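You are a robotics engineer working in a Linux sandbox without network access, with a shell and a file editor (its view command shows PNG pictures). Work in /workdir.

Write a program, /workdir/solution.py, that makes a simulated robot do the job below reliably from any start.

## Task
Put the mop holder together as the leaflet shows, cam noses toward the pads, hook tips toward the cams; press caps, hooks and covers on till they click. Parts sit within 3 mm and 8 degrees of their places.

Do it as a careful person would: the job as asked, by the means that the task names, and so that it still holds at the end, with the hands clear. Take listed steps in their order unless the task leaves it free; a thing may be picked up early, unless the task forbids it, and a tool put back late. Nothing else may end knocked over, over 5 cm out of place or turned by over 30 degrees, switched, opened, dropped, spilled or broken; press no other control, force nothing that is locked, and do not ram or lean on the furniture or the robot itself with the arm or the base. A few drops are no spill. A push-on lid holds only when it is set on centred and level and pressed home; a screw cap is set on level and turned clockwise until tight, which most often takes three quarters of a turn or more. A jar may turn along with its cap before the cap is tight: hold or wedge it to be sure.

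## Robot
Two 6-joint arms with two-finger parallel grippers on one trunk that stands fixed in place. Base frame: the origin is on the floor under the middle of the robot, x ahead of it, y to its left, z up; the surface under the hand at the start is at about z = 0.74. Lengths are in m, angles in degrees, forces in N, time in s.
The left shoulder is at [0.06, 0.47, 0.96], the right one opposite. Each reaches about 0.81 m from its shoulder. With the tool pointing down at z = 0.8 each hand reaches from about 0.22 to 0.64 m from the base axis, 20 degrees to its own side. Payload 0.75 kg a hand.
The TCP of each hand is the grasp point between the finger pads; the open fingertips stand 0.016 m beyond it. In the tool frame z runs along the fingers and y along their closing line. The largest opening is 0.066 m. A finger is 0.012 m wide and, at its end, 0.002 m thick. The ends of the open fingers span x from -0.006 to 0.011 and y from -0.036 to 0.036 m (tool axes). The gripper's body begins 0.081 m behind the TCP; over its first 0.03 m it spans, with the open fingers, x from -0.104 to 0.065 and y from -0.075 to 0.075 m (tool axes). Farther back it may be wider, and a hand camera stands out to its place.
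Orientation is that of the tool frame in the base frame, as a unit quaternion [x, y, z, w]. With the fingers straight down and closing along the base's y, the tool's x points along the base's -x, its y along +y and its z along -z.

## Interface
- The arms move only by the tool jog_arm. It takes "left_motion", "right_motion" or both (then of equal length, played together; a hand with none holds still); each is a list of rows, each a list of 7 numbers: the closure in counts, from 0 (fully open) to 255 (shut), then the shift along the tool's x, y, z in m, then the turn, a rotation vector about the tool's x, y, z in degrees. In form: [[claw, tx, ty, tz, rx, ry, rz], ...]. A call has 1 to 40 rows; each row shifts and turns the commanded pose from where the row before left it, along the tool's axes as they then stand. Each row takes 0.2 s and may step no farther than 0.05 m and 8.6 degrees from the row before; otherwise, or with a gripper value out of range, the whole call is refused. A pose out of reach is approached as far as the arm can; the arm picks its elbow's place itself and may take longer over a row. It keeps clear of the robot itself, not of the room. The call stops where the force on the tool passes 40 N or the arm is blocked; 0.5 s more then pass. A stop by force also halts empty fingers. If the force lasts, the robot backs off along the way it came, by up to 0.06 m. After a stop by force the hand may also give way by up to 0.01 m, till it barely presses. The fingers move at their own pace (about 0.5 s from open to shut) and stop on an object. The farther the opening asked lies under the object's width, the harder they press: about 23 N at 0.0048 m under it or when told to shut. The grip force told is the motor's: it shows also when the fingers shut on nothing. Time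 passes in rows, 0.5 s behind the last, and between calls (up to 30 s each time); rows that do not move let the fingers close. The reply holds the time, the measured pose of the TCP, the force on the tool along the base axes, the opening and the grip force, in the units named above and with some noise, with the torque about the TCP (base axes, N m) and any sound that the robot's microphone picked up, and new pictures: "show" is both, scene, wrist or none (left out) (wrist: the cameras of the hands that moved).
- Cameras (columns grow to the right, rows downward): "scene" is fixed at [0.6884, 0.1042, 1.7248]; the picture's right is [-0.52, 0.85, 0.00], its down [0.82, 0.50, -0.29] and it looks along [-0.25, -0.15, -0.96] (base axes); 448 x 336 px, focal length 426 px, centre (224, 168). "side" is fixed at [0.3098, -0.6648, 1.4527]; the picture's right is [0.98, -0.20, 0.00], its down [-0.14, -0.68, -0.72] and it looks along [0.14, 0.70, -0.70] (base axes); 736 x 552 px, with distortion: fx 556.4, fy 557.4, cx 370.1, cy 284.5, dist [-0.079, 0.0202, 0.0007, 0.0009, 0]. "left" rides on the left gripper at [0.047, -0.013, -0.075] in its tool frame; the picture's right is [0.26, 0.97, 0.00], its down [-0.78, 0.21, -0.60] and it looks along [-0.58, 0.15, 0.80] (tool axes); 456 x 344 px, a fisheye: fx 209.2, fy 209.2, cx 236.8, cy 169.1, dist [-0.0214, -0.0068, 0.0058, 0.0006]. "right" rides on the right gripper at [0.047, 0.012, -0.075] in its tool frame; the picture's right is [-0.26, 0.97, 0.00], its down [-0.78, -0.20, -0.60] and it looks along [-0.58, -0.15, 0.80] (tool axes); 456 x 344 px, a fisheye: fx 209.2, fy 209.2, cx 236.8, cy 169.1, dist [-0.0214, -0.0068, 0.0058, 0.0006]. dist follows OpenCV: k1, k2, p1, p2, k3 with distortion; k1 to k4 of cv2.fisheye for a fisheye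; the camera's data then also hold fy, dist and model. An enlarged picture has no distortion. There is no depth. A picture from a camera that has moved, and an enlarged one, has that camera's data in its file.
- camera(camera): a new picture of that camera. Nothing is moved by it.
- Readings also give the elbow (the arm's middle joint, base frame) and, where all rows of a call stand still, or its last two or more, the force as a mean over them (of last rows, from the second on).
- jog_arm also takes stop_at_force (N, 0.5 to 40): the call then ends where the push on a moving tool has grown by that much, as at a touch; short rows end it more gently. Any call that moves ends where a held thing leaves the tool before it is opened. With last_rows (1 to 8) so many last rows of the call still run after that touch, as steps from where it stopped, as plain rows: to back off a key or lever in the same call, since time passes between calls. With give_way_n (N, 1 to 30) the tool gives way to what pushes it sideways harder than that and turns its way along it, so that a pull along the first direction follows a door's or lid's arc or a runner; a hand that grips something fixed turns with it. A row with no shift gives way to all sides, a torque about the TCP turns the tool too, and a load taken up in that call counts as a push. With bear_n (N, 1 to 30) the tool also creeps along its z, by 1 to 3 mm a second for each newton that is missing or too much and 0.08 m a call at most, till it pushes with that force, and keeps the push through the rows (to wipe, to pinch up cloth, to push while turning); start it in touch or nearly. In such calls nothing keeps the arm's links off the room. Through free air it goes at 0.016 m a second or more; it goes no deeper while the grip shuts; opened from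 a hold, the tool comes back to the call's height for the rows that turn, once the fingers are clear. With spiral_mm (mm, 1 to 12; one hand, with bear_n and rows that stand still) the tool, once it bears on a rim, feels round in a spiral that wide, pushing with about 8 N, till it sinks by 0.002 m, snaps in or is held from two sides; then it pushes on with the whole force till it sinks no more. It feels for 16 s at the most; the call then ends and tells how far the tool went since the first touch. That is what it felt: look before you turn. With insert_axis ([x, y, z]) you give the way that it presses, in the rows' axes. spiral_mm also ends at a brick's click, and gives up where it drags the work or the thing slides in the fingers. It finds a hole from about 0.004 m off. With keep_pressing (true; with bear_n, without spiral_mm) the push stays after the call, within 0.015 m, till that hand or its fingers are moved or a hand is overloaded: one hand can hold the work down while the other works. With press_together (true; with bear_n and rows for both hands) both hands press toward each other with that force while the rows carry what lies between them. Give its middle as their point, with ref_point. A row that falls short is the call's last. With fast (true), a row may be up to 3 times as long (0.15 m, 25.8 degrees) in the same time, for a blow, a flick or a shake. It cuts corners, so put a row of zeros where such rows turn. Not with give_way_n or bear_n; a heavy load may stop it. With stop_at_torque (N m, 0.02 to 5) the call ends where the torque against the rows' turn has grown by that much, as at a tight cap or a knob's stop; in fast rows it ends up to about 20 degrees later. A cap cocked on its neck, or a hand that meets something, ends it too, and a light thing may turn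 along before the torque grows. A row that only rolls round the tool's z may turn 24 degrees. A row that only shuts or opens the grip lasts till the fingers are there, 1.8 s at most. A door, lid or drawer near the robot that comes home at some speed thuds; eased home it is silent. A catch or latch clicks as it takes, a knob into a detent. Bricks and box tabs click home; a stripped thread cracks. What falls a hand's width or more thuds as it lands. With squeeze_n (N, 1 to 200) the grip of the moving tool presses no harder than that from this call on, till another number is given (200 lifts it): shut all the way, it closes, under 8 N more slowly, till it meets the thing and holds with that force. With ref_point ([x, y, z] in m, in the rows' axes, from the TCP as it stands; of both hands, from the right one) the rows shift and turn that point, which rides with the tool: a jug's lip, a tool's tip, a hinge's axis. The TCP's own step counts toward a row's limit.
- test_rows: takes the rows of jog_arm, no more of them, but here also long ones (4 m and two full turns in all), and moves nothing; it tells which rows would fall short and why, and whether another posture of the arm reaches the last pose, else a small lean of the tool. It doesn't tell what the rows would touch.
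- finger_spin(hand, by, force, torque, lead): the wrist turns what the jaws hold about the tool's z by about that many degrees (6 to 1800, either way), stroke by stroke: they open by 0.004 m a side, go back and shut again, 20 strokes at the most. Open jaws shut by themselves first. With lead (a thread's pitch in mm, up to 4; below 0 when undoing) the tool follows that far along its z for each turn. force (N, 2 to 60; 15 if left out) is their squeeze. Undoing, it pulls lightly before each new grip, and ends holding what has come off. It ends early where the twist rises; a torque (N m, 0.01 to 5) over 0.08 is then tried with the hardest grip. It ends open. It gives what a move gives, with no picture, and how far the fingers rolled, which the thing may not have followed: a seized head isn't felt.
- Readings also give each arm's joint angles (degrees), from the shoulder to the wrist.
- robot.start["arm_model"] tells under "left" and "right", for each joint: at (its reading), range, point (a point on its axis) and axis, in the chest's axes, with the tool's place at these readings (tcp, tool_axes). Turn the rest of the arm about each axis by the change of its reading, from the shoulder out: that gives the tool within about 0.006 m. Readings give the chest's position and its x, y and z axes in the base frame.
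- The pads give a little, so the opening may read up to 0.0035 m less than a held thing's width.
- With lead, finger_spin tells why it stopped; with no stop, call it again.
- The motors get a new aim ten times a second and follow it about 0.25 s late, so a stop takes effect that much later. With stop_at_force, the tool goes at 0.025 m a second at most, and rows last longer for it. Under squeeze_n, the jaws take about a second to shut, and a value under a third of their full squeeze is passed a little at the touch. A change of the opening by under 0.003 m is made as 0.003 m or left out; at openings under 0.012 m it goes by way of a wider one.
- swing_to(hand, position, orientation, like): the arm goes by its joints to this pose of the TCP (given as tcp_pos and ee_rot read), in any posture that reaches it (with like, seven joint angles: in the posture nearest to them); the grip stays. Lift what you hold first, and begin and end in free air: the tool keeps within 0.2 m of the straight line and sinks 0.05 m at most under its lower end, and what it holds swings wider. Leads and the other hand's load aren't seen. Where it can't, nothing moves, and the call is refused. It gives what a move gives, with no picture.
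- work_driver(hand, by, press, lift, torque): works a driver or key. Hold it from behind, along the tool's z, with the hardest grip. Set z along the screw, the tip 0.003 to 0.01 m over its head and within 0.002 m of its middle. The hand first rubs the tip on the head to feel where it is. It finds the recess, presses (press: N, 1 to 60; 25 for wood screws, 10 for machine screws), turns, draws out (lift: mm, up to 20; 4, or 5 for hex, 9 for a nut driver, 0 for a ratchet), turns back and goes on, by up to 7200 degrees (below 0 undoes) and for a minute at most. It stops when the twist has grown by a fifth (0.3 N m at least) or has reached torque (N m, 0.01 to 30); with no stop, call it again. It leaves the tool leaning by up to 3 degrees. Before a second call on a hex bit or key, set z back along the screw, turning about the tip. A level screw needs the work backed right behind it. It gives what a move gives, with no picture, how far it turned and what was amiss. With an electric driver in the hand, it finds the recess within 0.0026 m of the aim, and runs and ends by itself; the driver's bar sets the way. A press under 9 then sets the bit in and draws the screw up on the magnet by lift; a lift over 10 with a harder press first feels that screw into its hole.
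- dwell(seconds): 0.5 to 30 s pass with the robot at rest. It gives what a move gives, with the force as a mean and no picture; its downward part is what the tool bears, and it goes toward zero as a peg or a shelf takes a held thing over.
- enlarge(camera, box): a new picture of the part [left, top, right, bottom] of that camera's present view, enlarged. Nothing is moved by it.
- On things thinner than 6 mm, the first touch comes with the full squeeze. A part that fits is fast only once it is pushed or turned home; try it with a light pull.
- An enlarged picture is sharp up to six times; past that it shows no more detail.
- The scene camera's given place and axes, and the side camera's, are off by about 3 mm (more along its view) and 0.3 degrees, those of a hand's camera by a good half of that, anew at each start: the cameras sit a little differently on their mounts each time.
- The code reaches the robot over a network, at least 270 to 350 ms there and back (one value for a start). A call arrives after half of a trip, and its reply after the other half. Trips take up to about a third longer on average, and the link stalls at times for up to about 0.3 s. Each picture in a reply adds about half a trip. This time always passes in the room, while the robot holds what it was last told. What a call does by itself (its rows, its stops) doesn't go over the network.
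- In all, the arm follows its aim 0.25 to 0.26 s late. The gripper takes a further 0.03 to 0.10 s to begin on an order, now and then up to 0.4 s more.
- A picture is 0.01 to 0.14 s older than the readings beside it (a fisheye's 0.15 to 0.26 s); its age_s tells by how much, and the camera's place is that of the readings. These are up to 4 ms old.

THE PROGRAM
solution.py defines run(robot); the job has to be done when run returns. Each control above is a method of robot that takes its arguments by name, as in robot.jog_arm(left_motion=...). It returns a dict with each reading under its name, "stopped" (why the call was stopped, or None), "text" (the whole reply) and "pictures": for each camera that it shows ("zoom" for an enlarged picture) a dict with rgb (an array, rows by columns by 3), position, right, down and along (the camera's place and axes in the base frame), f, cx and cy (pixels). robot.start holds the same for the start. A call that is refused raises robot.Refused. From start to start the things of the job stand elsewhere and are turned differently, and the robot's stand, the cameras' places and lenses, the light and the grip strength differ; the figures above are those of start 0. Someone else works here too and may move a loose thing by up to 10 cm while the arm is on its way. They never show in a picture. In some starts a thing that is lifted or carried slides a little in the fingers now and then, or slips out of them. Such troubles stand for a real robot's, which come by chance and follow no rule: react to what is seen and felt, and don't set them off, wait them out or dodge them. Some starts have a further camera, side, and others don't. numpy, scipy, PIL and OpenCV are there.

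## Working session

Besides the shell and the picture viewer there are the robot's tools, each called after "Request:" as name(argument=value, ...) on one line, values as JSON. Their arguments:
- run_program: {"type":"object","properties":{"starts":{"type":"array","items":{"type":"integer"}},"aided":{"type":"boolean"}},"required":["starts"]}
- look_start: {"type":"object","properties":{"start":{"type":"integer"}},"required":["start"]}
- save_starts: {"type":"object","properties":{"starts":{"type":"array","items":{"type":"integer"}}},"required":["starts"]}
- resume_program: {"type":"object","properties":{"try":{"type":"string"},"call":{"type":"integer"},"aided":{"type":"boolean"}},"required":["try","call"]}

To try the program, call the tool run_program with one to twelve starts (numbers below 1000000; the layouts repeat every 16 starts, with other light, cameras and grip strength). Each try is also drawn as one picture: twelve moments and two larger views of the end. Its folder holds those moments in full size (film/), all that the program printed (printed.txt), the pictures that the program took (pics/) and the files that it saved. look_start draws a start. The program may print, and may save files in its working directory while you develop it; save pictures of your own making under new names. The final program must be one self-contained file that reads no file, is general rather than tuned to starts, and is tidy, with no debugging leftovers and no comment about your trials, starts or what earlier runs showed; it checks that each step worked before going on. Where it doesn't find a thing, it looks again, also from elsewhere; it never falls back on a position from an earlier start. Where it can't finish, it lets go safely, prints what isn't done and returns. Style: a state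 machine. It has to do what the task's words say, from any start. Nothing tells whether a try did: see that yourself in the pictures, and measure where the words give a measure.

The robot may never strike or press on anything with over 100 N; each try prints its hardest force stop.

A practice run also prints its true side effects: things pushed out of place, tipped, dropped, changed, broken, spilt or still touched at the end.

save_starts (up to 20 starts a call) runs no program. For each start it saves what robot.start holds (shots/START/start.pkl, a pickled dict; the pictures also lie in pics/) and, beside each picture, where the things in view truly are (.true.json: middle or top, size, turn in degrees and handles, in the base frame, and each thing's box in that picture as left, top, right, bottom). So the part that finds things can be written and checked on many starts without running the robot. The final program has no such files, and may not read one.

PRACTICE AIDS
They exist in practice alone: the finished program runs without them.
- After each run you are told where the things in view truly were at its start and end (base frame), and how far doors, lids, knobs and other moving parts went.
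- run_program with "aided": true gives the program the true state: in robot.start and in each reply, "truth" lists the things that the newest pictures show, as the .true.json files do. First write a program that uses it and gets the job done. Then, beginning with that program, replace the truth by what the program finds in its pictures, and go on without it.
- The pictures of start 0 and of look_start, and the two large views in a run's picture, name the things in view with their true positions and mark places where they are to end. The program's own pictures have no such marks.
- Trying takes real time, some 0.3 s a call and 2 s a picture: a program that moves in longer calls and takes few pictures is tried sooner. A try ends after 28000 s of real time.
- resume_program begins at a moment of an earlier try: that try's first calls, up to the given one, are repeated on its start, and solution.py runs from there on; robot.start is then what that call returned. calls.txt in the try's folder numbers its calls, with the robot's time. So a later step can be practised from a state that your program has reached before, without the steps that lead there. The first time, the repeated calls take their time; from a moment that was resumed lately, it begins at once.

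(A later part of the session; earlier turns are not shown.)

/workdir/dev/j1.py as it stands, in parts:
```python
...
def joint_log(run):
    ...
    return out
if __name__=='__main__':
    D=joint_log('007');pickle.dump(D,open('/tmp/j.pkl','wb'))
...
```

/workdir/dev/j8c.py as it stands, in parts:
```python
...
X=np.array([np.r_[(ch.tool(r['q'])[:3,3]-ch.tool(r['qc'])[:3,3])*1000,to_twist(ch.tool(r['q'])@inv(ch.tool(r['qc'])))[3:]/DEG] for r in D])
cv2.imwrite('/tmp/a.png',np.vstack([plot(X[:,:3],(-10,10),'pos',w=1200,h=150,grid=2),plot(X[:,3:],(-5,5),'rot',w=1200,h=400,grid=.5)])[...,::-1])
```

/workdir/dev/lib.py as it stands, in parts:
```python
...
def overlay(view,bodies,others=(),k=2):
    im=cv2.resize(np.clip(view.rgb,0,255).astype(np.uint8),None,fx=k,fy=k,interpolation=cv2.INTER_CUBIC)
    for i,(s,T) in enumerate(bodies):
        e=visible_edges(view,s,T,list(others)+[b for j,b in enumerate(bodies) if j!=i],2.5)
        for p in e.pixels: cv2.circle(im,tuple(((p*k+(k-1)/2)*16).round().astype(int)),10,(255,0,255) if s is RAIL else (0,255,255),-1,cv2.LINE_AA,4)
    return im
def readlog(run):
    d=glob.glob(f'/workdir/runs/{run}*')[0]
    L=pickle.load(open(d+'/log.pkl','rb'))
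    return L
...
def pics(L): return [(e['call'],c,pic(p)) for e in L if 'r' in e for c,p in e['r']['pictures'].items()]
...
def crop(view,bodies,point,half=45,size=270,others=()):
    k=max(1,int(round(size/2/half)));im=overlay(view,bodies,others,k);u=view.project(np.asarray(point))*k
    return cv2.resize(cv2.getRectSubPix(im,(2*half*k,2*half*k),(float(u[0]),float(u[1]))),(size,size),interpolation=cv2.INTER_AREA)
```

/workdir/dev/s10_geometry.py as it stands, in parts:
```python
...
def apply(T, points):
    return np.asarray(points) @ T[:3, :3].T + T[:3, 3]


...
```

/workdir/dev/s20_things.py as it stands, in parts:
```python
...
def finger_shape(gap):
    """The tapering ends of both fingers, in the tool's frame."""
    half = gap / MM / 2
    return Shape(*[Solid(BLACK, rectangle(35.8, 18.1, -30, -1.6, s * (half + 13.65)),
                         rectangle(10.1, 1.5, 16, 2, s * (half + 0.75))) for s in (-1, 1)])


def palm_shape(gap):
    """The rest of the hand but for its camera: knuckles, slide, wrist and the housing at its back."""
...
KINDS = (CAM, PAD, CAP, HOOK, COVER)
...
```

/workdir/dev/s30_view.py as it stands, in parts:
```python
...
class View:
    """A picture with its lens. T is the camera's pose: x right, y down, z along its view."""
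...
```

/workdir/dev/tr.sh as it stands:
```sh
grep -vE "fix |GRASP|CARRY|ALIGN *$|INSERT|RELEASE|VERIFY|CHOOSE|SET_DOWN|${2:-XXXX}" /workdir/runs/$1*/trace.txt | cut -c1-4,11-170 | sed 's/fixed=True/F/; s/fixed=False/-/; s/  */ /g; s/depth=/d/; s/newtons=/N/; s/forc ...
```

Request:
run_program(starts=[33,34,40], aided=true)

```text
start 33: the program ran to its end; ended at 1364 s after 818 calls; force stops 1, the hardest at 40 N; side effects: none; picture: runs/014_start33/film.png
truly, at the start (base frame, m): grip cam middle [0.529, 0.347, 0.761], turned -100.0 degrees; grip pad middle [0.574, -0.393, 0.763], turned -84.0 degrees; grip cam middle [0.423, 0.29, 0.761], turned -90.0 degrees; grip pad middle [0.565, -0.302, 0.763], turned 143.0 degrees; grip cam middle [0.635, 0.294, 0.761], turned 94.0 degrees; grip pad middle [0.639, -0.276, 0.763], turned 179.0 degrees; cam cap middle [0.401, 0.19, 0.756], turned 46.0 degrees; cam cap middle [0.585, 0.276, 0.756], turned 12.0 degrees; cam cap middle [0.326, 0.076, 0.756], turned 40.0 degrees; tool hook middle [0.42, -0.235, 0.782], turned -90.0 degrees; tool hook middle [0.42, -0.295, 0.782], turned -90.0 degrees; tool hook middle [0.42, -0.355, 0.782], turned -90.0 degrees; screw cover middle [0.327, 0.181, 0.756], turned 7.0 degrees; screw cover middle [0.303, -0.194, 0.754], turned -23.0 degrees; mop holder work board middle [0.485, -0.055, 0.751], turned -90.0 degrees; holder rail middle [0.515, -0.055, 0.769], turned -90.0 degrees
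truly, at the end (base frame, m): grip cam middle [0.53, 0.059, 0.769], turned -91.0 degrees; grip pad middle [0.528, -0.188, 0.771], turned -90.0 degrees; grip cam middle [0.531, -0.041, 0.769], turned -87.0 degrees; grip pad middle [0.528, 0.012, 0.771], turned -90.0 degrees; grip cam middle [0.53, -0.141, 0.769], turned -90.0 degrees; grip pad middle [0.528, -0.088, 0.771], turned -90.0 degrees; cam cap middle [0.53, -0.135, 0.789], turned -5.0 degrees; cam cap middle [0.53, 0.065, 0.789], turned -16.0 degrees; cam cap middle [0.53, -0.035, 0.789], turned 23.0 degrees; tool hook middle [0.489, -0.035, 0.785], turned -90.0 degrees; tool hook middle [0.489, 0.065, 0.785], turned -87.0 degrees; tool hook middle [0.42, -0.346, 0.786], turned -90.0 degrees; screw cover middle [0.327, 0.181, 0.756], turned 7.0 degrees; screw cover middle [0.302, -0.194, 0.754], turned -22.0 degrees; glass spray bottle middle [0.336, 0.655, 0.816], turned -78.0 degrees; folded blue t-shirt middle [0.43, -0.61, 0.771], turned -89.0 degrees
Not done: the hook at [0.483, -0.133] isn't in place.
Not done: the cover at [0.514, 0.114] isn't in place.
Not done: the cover at [0.513, -0.22] isn't in place.

start 34: the program ran to its end; ended at 627 s after 390 calls; force stops 0; side effects: none; picture: runs/014_start34/film.png
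truly, at the start (base frame, m): grip cam middle [0.494, 0.343, 0.761], turned 153.0 degrees; grip pad middle [0.64, -0.01, 0.763], turned 28.0 degrees; grip cam middle [0.506, 0.184, 0.761], turned -55.0 degrees; grip pad middle [0.381, -0.259, 0.763], turned 55.0 degrees; grip cam middle [0.669, 0.243, 0.761], turned 121.0 degrees; grip pad middle [0.551, -0.29, 0.763], turned 95.0 degrees; cam cap middle [0.592, 0.21, 0.756], turned -29.0 degrees; cam cap middle [0.608, 0.357, 0.756], turned 41.0 degrees; cam cap middle [0.441, 0.305, 0.756], turned -122.0 degrees; tool hook middle [0.47, -0.235, 0.782], turned -90.0 degrees; tool hook middle [0.47, -0.295, 0.782], turned -90.0 degrees; tool hook middle [0.47, -0.355, 0.782], turned -90.0 degrees; screw cover middle [0.689, 0.18, 0.756], turned 78.0 degrees; screw cover middle [0.439, -0.126, 0.756], turned 119.0 degrees; mop holder work board middle [0.535, -0.055, 0.751], turned -90.0 degrees; holder rail middle [0.565, -0.055, 0.769], turned -90.0 degrees
truly, at the end (base frame, m): grip cam middle [0.58, -0.142, 0.769], turned -88.0 degrees; grip pad middle [0.64, -0.01, 0.763], turned 28.0 degrees; grip cam middle [0.581, -0.041, 0.769], turned -89.0 degrees; grip pad middle [0.573, 0.011, 0.776], turned 88.0 degrees; grip cam middle [0.581, 0.058, 0.769], turned -92.0 degrees; grip pad middle [0.579, -0.089, 0.771], turned 91.0 degrees; cam cap middle [0.592, 0.21, 0.756], turned -29.0 degrees; cam cap middle [0.608, 0.357, 0.756], turned 41.0 degrees; cam cap middle [0.441, 0.305, 0.756], turned -122.0 degrees; tool hook middle [0.47, -0.235, 0.782], turned -90.0 degrees; tool hook middle [0.47, -0.295, 0.782], turned -90.0 degrees; tool hook middle [0.47, -0.355, 0.782], turned -90.0 degrees; screw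 cover middle [0.689, 0.18, 0.756], turned 78.0 degrees; screw cover middle [0.439, -0.126, 0.756], turned 119.0 degrees; glass spray bottle middle [0.386, 0.655, 0.816], turned -78.0 degrees; folded blue t-shirt middle [0.48, -0.61, 0.771], turned -89.0 degrees
Not done: the pad at [0.582, -0.184] isn't in place.
Not done: the cap at [0.583, 0.069] isn't in place.
Not done: the cap at [0.583, -0.031] isn't in place.
Not done: the cap at [0.583, -0.131] isn't in place.
Not done: the hook at [0.537, 0.069] isn't in place.
Not done: the hook at [0.537, -0.031] isn't in place.
Not done: the hook at [0.537, -0.131] isn't in place.
Not done: the cover at [0.567, 0.116] isn't in place.
Not done: the cover at [0.568, -0.218] isn't in place.

start 40: the program ran to its end; ended at 1157 s after 721 calls; force stops 1, the hardest at 40 N; side effects: none; picture: runs/014_start40/film.png
truly, at the start (base frame, m): grip cam middle [0.519, 0.303, 0.761], turned 48.0 degrees; grip pad middle [0.588, -0.079, 0.763], turned 28.0 degrees; grip cam middle [0.64, 0.25, 0.761], turned 30.0 degrees; grip pad middle [0.29, -0.235, 0.751], turned 137.0 degrees; grip cam middle [0.591, 0.182, 0.761], turned -51.0 degrees; grip pad middle [0.348, -0.347, 0.763], turned 43.0 degrees; cam cap middle [0.627, 0.326, 0.756], turned 83.0 degrees; cam cap middle [0.529, 0.225, 0.756], turned -21.0 degrees; cam cap middle [0.333, 0.038, 0.756], turned -97.0 degrees; tool hook middle [0.42, -0.235, 0.782], turned -90.0 degrees; tool hook middle [0.42, -0.295, 0.782], turned -90.0 degrees; tool hook middle [0.42, -0.355, 0.782], turned -90.0 degrees; screw cover middle [0.479, 0.179, 0.756], turned -71.0 degrees; screw cover middle [0.331, -0.096, 0.756], turned 155.0 degrees; mop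 holder work board middle [0.485, -0.055, 0.751], turned -90.0 degrees; holder rail middle [0.515, -0.055, 0.769], turned -90.0 degrees
truly, at the end (base frame, m): grip cam middle [0.531, -0.04, 0.769], turned -93.0 degrees; grip pad middle [0.529, -0.188, 0.771], turned 90.0 degrees; grip cam middle [0.531, 0.06, 0.769], turned -89.0 degrees; grip pad middle [0.529, 0.012, 0.771], turned 90.0 degrees; grip cam middle [0.531, -0.14, 0.769], turned -89.0 degrees; grip pad middle [0.529, -0.088, 0.771], turned 90.0 degrees; cam cap middle [0.53, 0.065, 0.789], turned 24.0 degrees; cam cap middle [0.53, -0.135, 0.789], turned -77.0 degrees; cam cap middle [0.53, -0.035, 0.789], turned -112.0 degrees; tool hook middle [0.489, -0.035, 0.785], turned -91.0 degrees; tool hook middle [0.489, -0.135, 0.785], turned -91.0 degrees; tool hook middle [0.489, 0.065, 0.785], turned -89.0 degrees; screw cover middle [0.514, 0.112, 0.765], turned -89.0 degrees; screw cover middle [0.514, -0.222, 0.765], turned -90.0 degrees; glass spray bottle middle [0.336, 0.655, 0.816], turned -78.0 degrees; folded blue t-shirt middle [0.43, -0.61, 0.771], turned -89.0 degrees
```

```bash
cd /workdir/dev; sh tr.sh 014_start40 "ease|saw|LIFT|CHECK_HOLD|push|hover|grip |held|  at |down " | cut -c1-120 | head -120
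```

```text
 0 FIND_RAIL 
 6 CALIBRATE 
 42 APPROACH cam at [-358 4 12.] -> -20 left c11.2 w28 tilt 40>40 q[ 41 63 48 34 39 -49.]
 67 in e[-0.1 -0.6 0.3 -0.3 -0.5 0.6]
 75 review kind=cam o0.97 s1.00 v0.90 misfit=[0.6 0.3 0.1 4.1] rival=00
 75 BAD SEAT 
 75 APPROACH cam at [-15 16 20.] -> -20 right c7.2 w28 tilt 25>25 q[ 37 59 51 20 52 -47.]
 81 SEARCH 
 81 APPROACH cam at [-236 77 12.] -> 80 STOPOVER left c10.4 w28 tilt 10>10 q[ 53 55 57 8 62 -45.]
 106 APPROACH cam at [ -40 -130 12.] -> 80 right c5.2 w28 tilt 5>5 q[ 33 57 49 6 71 -59.]
 134 in e[0.5 1.6 4.8 0.1 0.3 0.1]
 134 MISS 
 145 in e[-0.4 0.2 -0.3 0.4 0.1 -0.3]
 153 review kind=cam o0.96 s0.98 v0.89 misfit=[0.8 0.3 0.1 0.9] rival=0.00
 153 APPROACH cam at [-304 126 12.] -> -120 left c6.8 w28 tilt 25>25 q[ 34 58 51 24 58 -62.]
 181 in e[1.0 1.5 5.9 0.2 -0.6 -0.4]
 181 MISS 
 192 in e[-0.1 -0.5 0.6 0.5 -0.6 -0.3]
 200 review kind=cam o0.97 s1.00 v0.88 misfit=[0.1 0.7 0.2 0.5] rival=0.00
 200 APPROACH pad at [ 293 -168 14.] -> 33 right c6.1 w12 tilt 10>10 q[41 59 46 -5 68 42.]
 228 in e[0.0 0.1 0.7 0.5 -0.3 -0.7]
 234 review kind=pad o0.82 s0.78 v0.96 misfit=[0.2 0.5 0.1 0.0] rival=0.01
 234 APPROACH pad at [23 73 13.] -> 133 right c8.3 w36 tilt 25>25 q[ 22 45 77 31 52 -86.]
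 259 in e[0 0.1 -0.6 0.1 -0.5 0.6]
 265 review kind=pad o0.84 s0.93 v0.84 misfit=[0.6 0.7 0.3 0.5] rival=0.02
 265 SEARCH 
 269 APPROACH pad at [ 179 -226 3.] -> -67 STOPOVER right c19.4 w36 tilt 11>-10 q[50 58 51 11 74 67.]
 272 SEARCH 
 276 APPROACH pad at [ 179 -226 2.] -> -67 STOPOVER right c19.4 w36 tilt 15>-5 q[52 58 51 6 74 51.]
 298 APPROACH pad at [ -40 -130 6.] -> -67 left c12.1 w36 tilt -45>45 q[ 33 61 54 51 49 -81.]
 326 in e[0.1 0.5 4.4 0.3 -0.6 0]
 326 MISS 
 337 in e[-0.7 0.0 0.2 0.7 -0.4 -0.1]
 343 review kind=pad o0.88 s0.99 v0.79 misfit=[0.6 0.1 1.1 0.4] rival=01
 343 INSPECT 
 347 review kind=cam o0.96 s1.00 v0.92 misfit=[0.2 0.5 0.3 0.8] rival=0.00
 347 review kind=cam o0.96 s1.00 v0.90 misfit=[0.2 0.5 0.3 3.6] rival=01
 347 review kind=pad o0.72 s0.94 v0.90 misfit=[0.1 0.4 0.3 0.5] rival=0.03
 353 review kind=cam o0.95 s1.00 v0.89 misfit=[0.1 0.1 0.4 0.4] rival=00
 353 review kind=pad o0.85 s0.94 v0.90 misfit=[0.1 0.1 0.1 0.2] rival=0.00
 353 review kind=pad o0.82 s1.00 v0.87 misfit=[0.2 0.6 0.3 0.1] rival=02
 353 APPROACH cap at [ -93 -182 7.] -> -20 right c6.4 w21 tilt 20>20 q[42 56 50 3 54 -4.]
 378 in e[0.6 0.8 3.0 0.4 -0.2 -0.1]
 381 HEARD snap STOP None
 386 APPROACH cap at [-280 15 7.] -> 80 STOPOVER left c10.1 w21 tilt 5>5 q[56 55 58 1 62 -9.]
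 411 APPROACH cap at [ -50 -140 7.] -> 80 right c5.1 w21 tilt 5>5 q[35 53 54 1 67 4.]
 438 in e[0 -0.2 -0.2 0.4 0.0 -0.4]
 442 HEARD snap STOP None
 447 APPROACH cap at [-378 113 7.] -> -120 left c6.2 w21 tilt 15>15 q[40 56 50 1 59 -0.]
 459 RECOVER 
 463 SEARCH 
 463 APPROACH cap at [-381 111 7.] -> -120 left c6.4 w21 tilt -15>-15 q[ 43 56 51 -8 61 -143.]
 488 in e[0.1 0.8 -0.1 -0.2 0.2 0.5]
 491 HEARD snap STOP None
 496 INSPECT 
 500 review kind=cam o0.86 s0.98 v0.76 misfit=[0.2 0.4 0.2 1.3] rival=0.00
 500 review kind=cam o0.87 s0.96 v0.75 misfit=[0.2 0.3 0.3 3.5] rival=01
 500 review kind=pad o0.73 s0.89 v0.88 misfit=[0.2 0.4 0.2 0.2] rival=0.03
 506 review kind=cam o0.86 s0.98 v0.75 misfit=[0.0 0.2 0.5 1.2] rival=0.01
 506 review kind=pad o0.86 s0.94 v0.89 misfit=[0.1 0.2 0.1 0.1] rival=0.01
 506 review kind=pad o0.79 s0.97 v0.89 misfit=[0.2 0.6 0.3 0.3] rival=0.00
 506 APPROACH hook at [302 -97 33.] -> -120 right c13.4 w8 tilt 45>45 q[ 41 63 48 48 47 -76.]
 515 HEARD None STOP stopped in row 1 (right hand): the force on the tool passed its limit at 40 N (the readings are fro
 515 STOPPED why=stopped in row 1 (right hand): the force on the tool passed its limit at 40 N (the readings are from af
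 515 RECOVER 
 519 SEARCH 
 519 APPROACH hook at [298 -96 34.] -> -120 right c13.3 w8 tilt 45>45 q[ 41 63 48 49 46 -76.]
 544 in e[0.2 0.9 0 -0.1 -0.5 -0.6]
 546 HEARD snap STOP None
 551 APPROACH hook at [180 -95 33.] -> -20 right c5.7 w12 tilt 15>15 q[ 49 56 49 -11 65 52.]
 577 in e[0.0 0.9 0.5 -0.4 0.8 -0.7]
 582 HEARD snap STOP None
 587 APPROACH hook at [241 -95 33.] -> 80 right c5.1 w12 tilt -0>0 q[37 49 63 2 69 37.]
 612 in e[-0.4 0.1 0.1 0.2 0.3 -0.1]
 614 HEARD snap STOP None
 619 APPROACH cover at [-179 -44 17.] -> -167 left c7.6 w58 tilt 6>-5 q[ 37 57 52 4 68 130.]
 625 SEARCH 
 625 APPROACH cover at [-234 -36 9.] -> -167 left c6.4 w58 tilt 10>10 q[ 35 55 57 9 63 -53.]
 650 in e[0.4 0.4 -0.8 0.9 -0.1 0.4]
 657 review kind=cover o0.99 s0.97 v1.00 misfit=[0.3 2.1 0.7 1.2] rival=0.00
 657 PRESS 
 669 HEARD snap STOP None
 673 APPROACH cover at [ 41 -184 7.] -> 167 right c6.2 w58 tilt -0>0 q[ 28 46 72 1 62 -63.]
 701 in e[-0.4 0.7 0.6 -0.1 0.4 0.1]
 703 HEARD snap STOP None
 708 INSPECT 
 712 review kind=cam o0.83 s0.91 v0.46 misfit=[0.1 0.3 0.3 3.0] rival=01
 712 review kind=pad o0.86 s0.94 v0.88 misfit=[0.1 0.0 0.2 0.3] rival=02
 712 review kind=pad o0.82 s1.00 v0.88 misfit=[0.1 0.0 0.1 0.2] rival=01
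 718 review kind=cam o0.84 s0.94 v0.55 misfit=[0.2 0.6 0.1 1.7] rival=0.01
 718 review kind=cam o0.77 s0.94 v0.47 misfit=[0.2 0.6 0.3 3.1] rival=0.01
 718 review kind=pad o0.74 s0.86 v0.90 misfit=[0.3 0.1 0.5 0.1] rival=0.05
```

```bash
cd /workdir/dev && sh tr.sh 014_start34 "ease|LIFT|CHECK_HOLD" | awk '$1>=215' | cut -c1-130 | head -90
```

```text
 217 in e[-0.3 0 0.9 0.4 0.2 0]
 218 push N0 height=12.1 f[2.3 1.2 3.7]
 219 push N0 height=7.3 f[-4.3 -1.9 4.0]
 220 push N4 height=-0.1 f[-3.7 -1.9 6.5]
 225 review kind=cam o0.96 s0.98 v0.90 misfit=[0.5 0.2 0.4 2.2] rival=00
 225 APPROACH pad at [ 203 -183 13.] -> -67 STOPOVER right c19.4 w36 tilt 0>0 q[ 48 51 62 4 67 -27.]
 228 saw parts=[('pad', 204, -183, 13)]
 228 hover o0.98 s0.88 v0.99 c[-0.7 -0.8 0.1 0.1 -0.4 0.2] -
 234 at e[0.1 -0.1 0.1 -0.2 0.1 0.1]
 235 grip g33.4 width=36.0
 237 held o0.98 s0.81 v0.81 c[-0.6 -0.8 1.1 -2.7 0.2 -1.3] - rival=0.02
 241 held o0.99 s0.82 v0.82 c[-0.2 0.0 0.4 -0.2 0.3 -0.2] - rival=0.00
 245 down e[0.3 0.4 -0.9 -0.5 -0.1 -0.1]
 247 APPROACH pad at [ -0 -150 14.] -> -67 left c14.4 w12 tilt -45>-45 q[ 52 65 46 -45 47 -101.]
 253 saw parts=[('pad', 1, -151, 15), ('cover', 73, -124, 6)]
 253 hover o0.95 s0.86 v0.99 c[-0.7 0.7 1.1 -0.1 -0.1 -2.1] -
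 259 at e[-0.6 0.3 -0.4 -0.1 0 0]
 260 grip g10.4 width=12.0
 262 held o0.90 s0.85 v0.79 c[-3.4 1.7 13.1 2.6 10.3 0.3] F rival=0.11
 266 held o0.93 s0.88 v0.79 c[-0.3 0.1 0.5 0.1 0.7 -0.1] F rival=0.03
 268 held o0.84 s0.72 v0.78 c[-0.2 0.1 0.5 0 -2.0 0.4] F rival=0.04
 275 in e[1.1 -1.6 1.1 0.2 1.0 0]
 276 push N4 height=0.5 f[2.5 -3.3 8.6]
 281 review kind=pad o0.78 s0.81 v0.98 misfit=[2.5 10.2 12.6 0.1] rival=0.06
 281 BAD SEAT 
 281 APPROACH pad at [-69 9 32.] -> -67 left c16.3 w12 tilt -51>-40 q[ 51 65 43 -37 50 -109.]
 284 saw parts=[('pad', -69, 12, 24), ('pad', -46, 75, 14)]
 284 hover o0.74 s0.91 v0.96 c[-1.7 1.4 -7.8 -0.6 6.0 -0.3] F
 290 at e[-0.1 -0.1 -0.3 -0.1 0.3 0.1]
 291 grip g10.4 width=12.0
 293 held o0.84 s0.71 v0.81 c[0.6 1.8 1.8 2.9 -1.1 1.0] F rival=0.08
 297 held o0.86 s0.72 v0.81 c[-0.5 0.1 1.2 0.1 0.9 -0.2] F rival=0.04
 299 held o0.85 s0.75 v0.80 c[-0.3 0.1 0.2 0 -2.3 0.0] F rival=0.00
 306 in e[-0.4 -0.8 -0.1 -1.5 0.3 -0.2]
 307 push N4 height=-2.9 f[1.2 -1.9 6.5]
 312 review kind=pad o0.74 s0.72 v0.97 misfit=[1.2 2.0 1.7 2.6] rival=0.01
 312 APPROACH pad at [235 -14 13.] -> 33 right c8.2 w12 tilt -25>-25 q[ 40 59 50 -17 54 -125.]
 318 saw parts=[('pad', 234, -13, 13)]
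 318 hover o0.97 s0.66 v0.99 c[0.5 -0.9 0 0 -0.1 0.5] F
 324 at e[0.6 -0.3 -0.2 0.8 0.1 0.0]
 325 grip g10.4 width=12.0
 327 held o0.92 s0.74 v0.70 c[-1.9 -0.8 0.3 -1.2 1.3 -0.3] F rival=0.03
 331 held o0.96 s0.46 v0.68 c[-0.7 0.8 0.2 -0.8 -5.1 0.8] F rival=0.06
 333 held o0.93 s0.70 v0.69 c[0.3 -0.8 -0.1 0.6 2.1 -1.1] F rival=0.02
 340 in e[0.3 -0.9 3.4 -2.6 -0.1 0.5]
 341 push N4 height=0 f[3.8 3.9 11.3]
 346 review kind=pad o0.96 s0.71 v1.00 misfit=[0.2 0.0 0.5 0.6] rival=0.01
 346 SEARCH 
 350 saw parts=[('hook', 299, -94, 33), ('hook', 239, -94, 33), ('hook', 179, -94, 33), ('cover', 71, -125, 8)]
 353 saw parts=[('hook', 179, -94, 33), ('hook', 239, -94, 33), ('hook', 299, -94, 33), ('cover', 69, -125, 7)]
 358 saw parts=[('pad', -46, 76, 14), ('cap', -413, 43, 7), ('cap', -266, 27, 7), ('cover', 71, -125, 7), ('cover', -236, 124, 7)]
 358 SEARCH 
 361 saw parts=[('pad', -46, 76, 14), ('cap', -412, 43, 7), ('cap', -266, 27, 7), ('cover', 71, -125, 8), ('cover', -236, 124, 7)]
 361 SEARCH 
 364 saw parts=[('pad', -46, 76, 14), ('cap', -413, 43, 7), ('cap', -266, 27, 7), ('cover', 70, -125, 8), ('cover', -236, 124, 7)]
 364 SEARCH 
 367 saw parts=[('pad', -46, 76, 14), ('cap', -412, 42, 7), ('cap', -266, 27, 7), ('cover', 71, -125, 8), ('cover', -236, 124, 7)]
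 367 SEARCH 
 370 saw parts=[('pad', -46, 76, 14), ('cap', -413, 43, 7), ('cap', -266, 27, 7), ('cover', 70, -125, 8), ('cover', -236, 124, 7)]
 370 SEARCH 
 373 saw parts=[('pad', -46, 76, 14), ('cap', -413, 43, 7), ('cap', -266, 27, 7), ('cover', 71, -125, 7), ('cover', -236, 124, 7)]
 373 SEARCH 
 376 saw parts=[('pad', -46, 76, 14), ('cap', -413, 43, 7), ('cap', -266, 27, 7), ('cover', 71, -125, 8), ('cover', -236, 124, 7)]
 376 SEARCH 
 379 saw parts=[('pad', -46, 76, 14), ('cap', -413, 43, 7), ('cap', -266, 28, 7), ('cover', 71, -125, 8), ('cover', -236, 124, 7)]
 379 SEARCH 
 382 saw parts=[('pad', -46, 76, 14), ('cap', -413, 43, 7), ('cap', -266, 27, 7), ('cover', 71, -125, 8), ('cover', -236, 124, 7)]
 382 SEARCH 
 385 saw parts=[('pad', -46, 76, 14), ('cap', -413, 43, 7), ('cap', -266, 27, 7), ('cover', 70, -125, 8), ('cover', -236, 124, 7)]
 385 SEARCH 
 388 saw parts=[('pad', -46, 76, 14), ('cap', -412, 43, 7), ('cap', -266, 27, 7), ('cover', 70, -125, 8), ('cover', -236, 124, 7)]
```

```bash
cd /workdir/dev && cat > show.py <<'EOF'
from lib import *
def scenes(run):
    L=readlog(run);P={c:p for c,_,p in pics(L)};out={}
    for e in L:
        if e['tag']=='look':
            v=View(P[e['call']],e['white']);v.T=e['hand']@e['mount'];e['view']=v;e['seen']=[];out[e['call']]=e
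            e['hb']=[(finger_shape(e['gap']),e['hand']),(palm_shape(e['gap']),e['hand'])]
            K={k.name:k for k in KINDS};e['sb']=[(K[n].shape,T) for n,T in e['seated']];e['K']=K.get(e['kind'])
        if e['tag']=='seen' and e['call'] in out: out[e['call']]['seen'].append(({k.name:k for k in KINDS}[e['kind']],e['T'],e['what']))
    return out
if __name__=='__main__':
    S=scenes(sys.argv[1]);ims=[];half=int(os.environ.get('H',110));size=int(os.environ.get('S',280))
    for c in map(int,sys.argv[2:]):
        e=S[c];v=e['view']
        if os.environ.get('G'): v.rgb=255*(v.rgb/255)**0.6
        if e['seen']: k,T,_=e['seen'][0];ims.append(crop(v,[(k.shape,T) for k,T,_ in e['seen']],apply(T,k.shape.centre),half,size,e['hb']))
        else: ims.append(cv2.resize(np.clip(v.rgb,0,255).astype(np.uint8),(size,size),interpolation=cv2.INTER_AREA))
        cv2.putText(ims[-1],str(c),(3,14),0,.5,(255,255,0))
    n=min(4,len(ims));ims+=[0*ims[0]]*(-len(ims)%n)
    cv2.imwrite('/tmp/a.png',np.vstack([np.hstack(ims[i:i+n]) for i in range(0,len(ims),n)])[...,::-1])
EOF
G=1 python3 show.py 014_start34 262 268 281 284 299 312 331 333; sh tr.sh 014_start40 "saw|LIFT|CHECK_HOLD" | awk '($1>=125&&$1<=134)||($1>=174&&$1<=181)||($1>=447&&$1<=460)||($1>=506&&$1<=516)' | cut -c1-130 | sed 's/ 0.0 0.0 0.0\]//'
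```

```text
 125 held o0.94 s0.78 v0.98 c[-0.1 -0.1 0.3 0 0.3 0.1] F rival=0.00
 127 held o0.97 s0.77 v0.96 c[0.0 0.0 -0.1 0.0 -0.2 0] F rival=00
 127 ease e[0.5 0.7 -0.3
 128 ease e[-0.4 0.1 -0.3
 129 ease e[0.1 -0.3 0.3
 130 ease e[-0.1 -0.4 0.4
 131 ease e[0.1 0 0
 132 ease e[-1.0 0.7 0.6
 133 ease e[-1.1 0.8 -1.9
 134 in e[0.5 1.6 4.8 0.1 0.3 0.1]
 134 MISS 
 174 held o0.96 s0.88 v0.90 c[-0.2 0.2 0.3 0.3 -0.3 1.0] F rival=01
 174 ease e[2.4 -0.4 0.4
 175 ease e[0.8 -0.2 -0.3
 176 ease e[0.2 -0.2 0.2
 177 ease e[0.8 0.3 -0.3
 178 ease e[-0.2 -0.1 -0.2
 179 ease e[0.0 -0.5 -0.1
 180 ease e[-1.3 0.9 -2.9
 181 in e[1.0 1.5 5.9 0.2 -0.6 -0.4]
 181 MISS 
 447 APPROACH cap at [-378 113 7.] -> -120 left c6.2 w21 tilt 15>15 q[40 56 50 1 59 -0.]
 453 hover o0.97 s0.92 v0.98 c[-1.8 2.2 1.1 0.1 0.0 2.5] -
 455 ease e[-4.8 1.4 -5.0
 456 ease e[-4.4 1.5 -5.0
 457 ease e[-1.9 0.9 -5.0
 458 ease e[1.2 -0.4 -5.0
 459 at e[-1.8 0.4 -6.9 2.0 -0.7 -0.4]
 459 RECOVER 
 506 review kind=cam o0.86 s0.98 v0.75 misfit=[0.0 0.2 0.5 1.2] rival=0.01
 506 review kind=pad o0.86 s0.94 v0.89 misfit=[0.1 0.2 0.1 0.1] rival=0.01
 506 review kind=pad o0.79 s0.97 v0.89 misfit=[0.2 0.6 0.3 0.3] rival=0.00
 506 APPROACH hook at [302 -97 33.] -> -120 right c13.4 w8 tilt 45>45 q[ 41 63 48 48 47 -76.]
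 509 hover o0.85 s0.91 v0.92 c[-4.1 1.0 0.4 0.3 0.5 -0.7] F
 511 ease e[-2.5 0.3 -2.4
 512 ease e[-3.2 -1.1 -5.0
 513 ease e[-5.0 -1.4 -5.0
 514 ease e[-5.0 -1.1 -5.0
 515 HEARD None STOP stopped in row 1 (right hand): the force on the tool passed its limit at 40 N (the readings are from after th
 515 STOPPED why=stopped in row 1 (right hand): the force on the tool passed its limit at 40 N (the readings are from after the st
 515 RECOVER 
```

View /tmp/a.png

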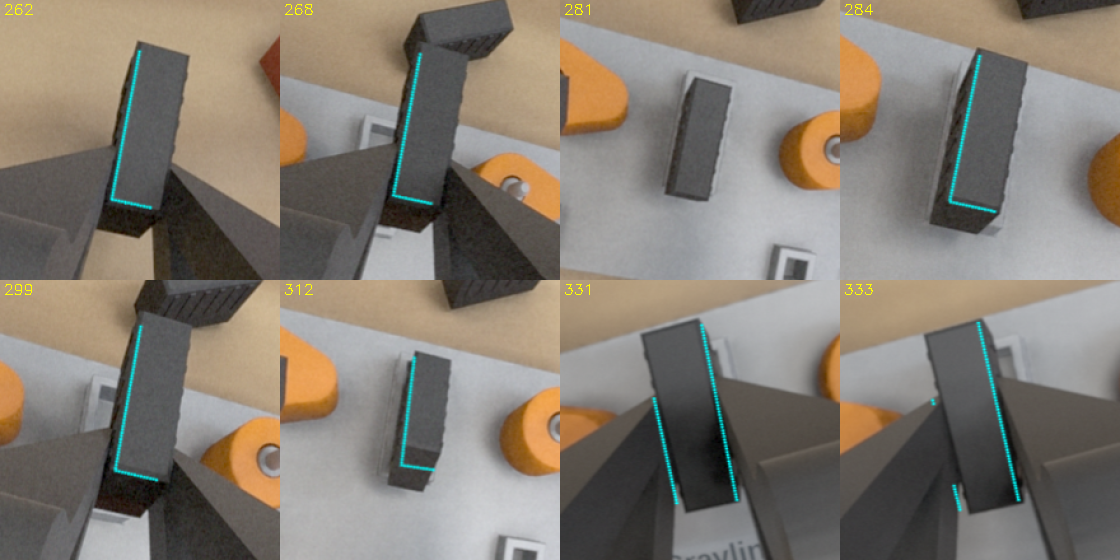

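```bash
cd /workdir/dev && cat > jj.py <<'EOF'
from j1 import *
D=joint_log(sys.argv[1]);a,b=map(int,sys.argv[2:4])
for side in D:
  for r in D[side]:
    if a<=r['call']<=b: print(side[0],r['call'],r['n'],'q',r['q'].round(1),'q-qc',(r['q']-r['qc']).round(1),'F',r['W'][:3],r['W'][3:])
EOF
python3 jj.py 014_start40 452 459; python3 jj.py 014_start40 508 515;  python3 jj.py 014_start40 522 531; sh tr.sh 014_start33 "saw|LIFT|CHECK_HOLD|ease|push|held|review|grip" | awk '$1>=500' | cut -c1-110 | head -50
```

```text
l 452 1 q [ 19.4  56.   47.1 -15.3  74.4  87.2] q-qc [-0.4  2.  -1.2  0.9  0.7 -0.7] F [17.5 -6.  -1.5] [0.13 0.16 0.05]
l 454 1 q [ 19.4  56.   47.5 -15.2  74.1  87.4] q-qc [-0.4  2.  -0.8  1.   0.4 -0.5] F [17.1 -5.9 -3.7] [0.04 0.23 0.1 ]
l 455 3 q [ 19.5  53.3  54.6 -16.8  65.9  92.3] q-qc [-0.  -0.6  1.2  0.8 -0.8 -0.2] F [-13.8   4.1   0.7] [-0.02 -0.22 -0.07]
l 456 1 q [ 19.5  53.6  54.5 -16.8  65.8  92.3] q-qc [ 0.  -0.7  0.5  0.7 -0.5 -0.3] F [ 2.  -0.8  3. ] [0.12 0.23 0.03]
l 457 1 q [ 19.5  54.2  54.8 -16.8  65.6  92.3] q-qc [ 0.1 -0.6  0.4  0.7 -0.4 -0.3] F [ 2.5 -1.6  2.9] [0.12 0.2  0.03]
l 458 1 q [ 19.5  55.5  54.5 -16.8  65.8  92.5] q-qc [ 0.1 -0.2  0.5  0.7 -0.2 -0.1] F [-13.8   4.1   1.5] [-0.02 -0.18 -0.07]
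l 459 1 q [ 19.5  57.1  52.8 -16.7  66.4  92.3] q-qc [ 0.1 -0.2  0.5  0.6 -0.3 -0. ] F [-14.    5.3   2.4] [-0.05 -0.23 -0.06]
r 508 1 q [  -6.7   22.3  117.9   54.7   61.3 -133.6] q-qc [-0.  -0.2 -0.2  0.7  0.9 -0.5] F [-0.8 -0.6  3.6] [0.19 0.09 0.01]
r 510 1 q [  -6.7   22.3  118.    54.6   61.  -133.6] q-qc [-0.1 -0.2 -0.1  0.5  0.6 -0.5] F [2.6 0.8 1.6] [ 0.12  0.08 -0.02]
r 511 2 q [  -6.6   22.6  120.    59.3   58.7 -139.4] q-qc [-0.4 -0.5  0.5  0.6  0.5 -0.9] F [-4.4  0.1  3.1] [0.16 0.08 0.16]
r 512 1 q [  -6.6   24.2  119.8   60.2   58.4 -140.4] q-qc [-0.4 -0.8  0.1  1.   1.2 -0.7] F [-3.7 -0.9  8.2] [0.17 0.01 0.14]
r 513 1 q [  -6.5   24.9  119.3   61.9   57.3 -142.6] q-qc [-0.4 -2.  -0.5  2.3  1.3 -1.7] F [-0.8  0.2 20.7] [ 0.1  -0.24  0.03]
r 514 1 q [  -6.4   25.4  119.1   63.1   56.1 -144.1] q-qc [-0.4 -3.2 -1.   3.2  1.5 -2. ] F [ 1.4 -0.6 32.3] [ 0.2  -0.41  0.23]
r 515 2 q [  -6.4   25.8  118.9   64.4   55.8 -145.9] q-qc [0. 0. 0. 0. 0. 0.] F [1.5 0.6 3.4] [-0.19 -0.17 -0.08]
r 523 1 q [  -6.3   22.2  119.2   56.6   60.2 -134.8] q-qc [-0.2 -0.3 -0.3 -0.6  0.1  0.6] F [-2.2  1.1  1.6] [-0.19 -0.15 -0.08]
r 524 2 q [  -6.4   26.8  112.4   52.8   66.7 -124.9] q-qc [-0.2 -0.3  0.4 -0.4 -0.1  0.2] F [-6.3 -0.3  2.5] [-0.09 -0.17 -0.16]
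r 525 1 q [  -6.4   28.1  112.1   53.2   66.4 -125.4] q-qc [-0.3 -0.8  0.3 -0.2  0.4  0.4] F [-3.7  0.3  7.2] [0.11 0.08 0.17]
r 526 1 q [  -6.3   30.7  111.5   53.6   65.  -126.8] q-qc [-0.3 -0.3 -0.2 -0.   0.2 -0.1] F [ 1.  -1.3  1.7] [0.2  0.1  0.06]
r 527 1 q [  -6.1   32.2  111.5   53.3   64.4 -126.9] q-qc [-0.3 -0.1 -0.4 -0.5  0.4  0.6] F [-1.2 -0.9  1.3] [0.18 0.09 0.03]
r 528 1 q [  -5.9   33.7  111.5   53.4   63.8 -127.3] q-qc [-0.2 -0.3  0.1 -0.6  0.4  0.6] F [-3.4  0.1  3.3] [0.1  0.16 0.16]
r 529 1 q [  -5.9   33.7  111.4   53.6   63.5 -127.8] q-qc [-0.2 -0.3 -0.1 -0.4  0.1  0.1] F [-0.7 -0.7  1.8] [0.23 0.01 0.11]
r 530 3 q [  -5.8   30.5  112.2   52.3   65.4 -124.3] q-qc [-0.1  0.9 -0.2 -0.3 -0.3  0.5] F [ 5.8 -0.9 -6. ] [-0.12 -0.16 -0.19]
 503 at e[-11.9 -19.7 -20.4 5.4 -1.6 -1.3]
 503 RECOVER 
 507 SEARCH 
 507 APPROACH hook at [291 -96 36.] -> -120 right c16.0 w8 tilt 30>45 q[ 43 62 51 47 43 -76.]
 510 SEARCH 
 552 APPROACH hook at [239 -95 33.] -> -120 right c12.9 w8 tilt 46>45 q[ 43 62 51 46 43 -75.]
 555 hover o0.71 s0.56 v0.85 c[-1.5 0.5 -0.1 -0.2 -0.2 -0.5] F
 561 HEARD None STOP stopped in row 1 (right hand): the force on the tool passed its limit at 40 N (the readin
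 561 STOPPED why=stopped in row 1 (right hand): the force on the tool passed its limit at 40 N (the readings a
 561 RECOVER 
 565 SEARCH 
 565 APPROACH hook at [238 -90 33.] -> -120 right c13.9 w8 tilt 45>45 q[ 43 62 51 46 43 -75.]
 568 hover o0.71 s0.54 v0.91 c[-1.4 0.9 -0.2 0.5 0.8 -0.1] F
 568 APPROACH hook at [267 -99 17.] -> -120 STOPOVER right c14.0 w12 tilt -13>-13 q[48 53 61 10 72 54.]
 572 SEARCH 
 576 APPROACH hook at [239 -90 34.] -> -120 STOPOVER right c15.7 w12 tilt -39>27 q[ 66 54 62 -30 50 72.]
 579 hover o0.96 s0.94 v0.99 c[0.2 -0.4 -0.5 -0.8 -0.2 1.5] F
 585 at e[0.2 -0.4 0 0.4 0.2 0.0]
 596 down e[-0.8 0.8 -0.4 0.2 0 0]
 598 APPROACH hook at [-100 -130 5.] -> -120 left c8.5 w12 tilt -47>30 q[ 51 47 72 -34 47 69.]
 604 hover o0.96 s0.85 v0.95 c[2.5 3.1 5.4 1.6 0.5 -0.1] -
 610 at e[-0.5 -1.1 0.5 0 0.1 0.3]
 626 in e[0.2 0.7 0.8 0.2 -0.4 -1.6]
 630 HEARD snap STOP None
 635 APPROACH hook at [178 -94 33.] -> -20 right c5.8 w12 tilt 15>15 q[ 50 56 50 -14 64 55.]
 641 hover o0.94 s0.88 v0.95 c[2.1 0.2 -0.3 -0.2 -0.7 -0.6] F
 647 at e[-0.5 1.2 -0.1 -0.1 0.2 -0.1]
 663 in e[-0.1 0.4 0.2 -1.2 0.6 0.1]
 667 HEARD snap STOP None
 672 SEARCH 
 679 SEARCH 
 685 SEARCH 
 688 APPROACH hook at [297 -86 22.] -> 80 right c7.9 w12 tilt -24>10 q[ 41 42 76 -10 53 46.]
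 691 SEARCH 
 695 APPROACH hook at [296 -86 22.] -> 80 right c7.5 w12 tilt -25>10 q[41 43 76 -9 54 45.]
 698 SEARCH 
 702 APPROACH hook at [296 -86 22.] -> 80 right c7.8 w12 tilt -23>10 q[ 41 42 76 -10 54 46.]
 705 SEARCH 
 750 SEARCH 
 757 APPROACH hook at [288 -91 24.] -> 80 STOPOVER right c23.4 w8 tilt -22>15 q[ 47 48 73 16 60 -102.]
 760 SEARCH 
 764 APPROACH hook at [297 -86 22.] -> 80 right c8.0 w12 tilt -23>10 q[ 42 43 76 -10 54 46.]
 767 SEARCH 
 809 SEARCH 
 813 SEARCH 
```

```bash
cd /workdir/dev && sed -i "s/half,size,e\['hb'\]))/half,size,e['hb']+[(RAIL,e['rail']),(BENCH,e['rail'])]))/" show.py && sed -i "s/e=visible_edges(view,s,T,list(others)+\[b for j,b in enumerate(bodies) if j!=i\],2.5)/e=visible_edges(view,s,T,list(others)+[b for j,b in enumerate(bodies) if j!=i],5)/" lib.py; grep -E "held|hover" ../runs/014_start40/trace.txt | awk '$1>200&&$1<340' | cut -c1-4,11-110; G=1 H=100 S=330 python3 show.py 014_start34 228 237 253 318
```

```text
 206     hover o0.91 s0.88 v0.98 cha=[-2.2 0.5 0.1 -0.2 0.3 -0.2] fixed=False
 215     held o0.93 s0.66 v0.73 cha=[0.0 0.2 -0.0 1.3 -0.2 -0.3] fixed=False rival=-0.08
 219     held o0.81 s0.73 v0.73 cha=[0.0 0.0 0.0 -0.1 -0.2 0.0] fixed=True rival=0.00
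 221     held o0.80 s0.71 v0.73 cha=[-0.0 0.0 0.0 -0.2 0.2 0.1] fixed=True rival=-0.00
 237     hover o0.97 s0.98 v0.98 cha=[-2.1 -3.2 -0.2 -0.2 0.5 -0.1] fixed=True
 246     held o0.92 s0.87 v0.85 cha=[0.3 -0.6 0.4 -0.1 -0.9 -0.0] fixed=True rival=-0.01
 250     held o0.90 s0.79 v0.86 cha=[-0.1 0.0 0.3 0.0 0.4 -0.1] fixed=True rival=0.02
 252     held o0.94 s0.82 v0.85 cha=[0.1 -0.1 -0.3 -0.6 -0.3 -0.2] fixed=True rival=0.00
 272     hover o0.89 s0.74 v0.97 cha=[-12.6 -1.0 2.5 3.5 11.0 49.9] fixed=False
 279     hover o0.88 s0.94 v0.99 cha=[-0.2 0.6 0.0 -0.3 -0.5 2.8] fixed=False
 288     held o0.92 s0.81 v0.86 cha=[1.1 1.2 0.5 1.0 -1.5 0.3] fixed=False rival=0.01
 292     held o0.95 s0.77 v0.86 cha=[0.5 0.0 -0.1 -1.0 -5.3 -0.6] fixed=True rival=0.00
 304     hover o0.97 s0.99 v1.00 cha=[-0.5 -2.5 -1.6 0.3 -1.9 0.2] fixed=False
 313     held o0.94 s0.87 v0.86 cha=[0.9 0.6 -1.3 0.0 -1.4 0.7] fixed=True rival=0.01
 317     held o0.92 s0.82 v0.85 cha=[0.1 0.0 -0.3 0.5 -0.6 0.2] fixed=True rival=0.01
 319     held o0.92 s0.87 v0.83 cha=[-0.1 -0.0 0.1 0.1 0.1 0.1] fixed=True rival=-0.01
 328     held o0.82 s0.84 v0.86 cha=[-0.1 -0.0 0.1 0.2 0.1 -0.1] fixed=True rival=0.03
 330     held o0.91 s0.85 v0.83 cha=[0.1 0.0 -0.1 -0.1 0.2 -0.1] fixed=True rival=0.00
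```

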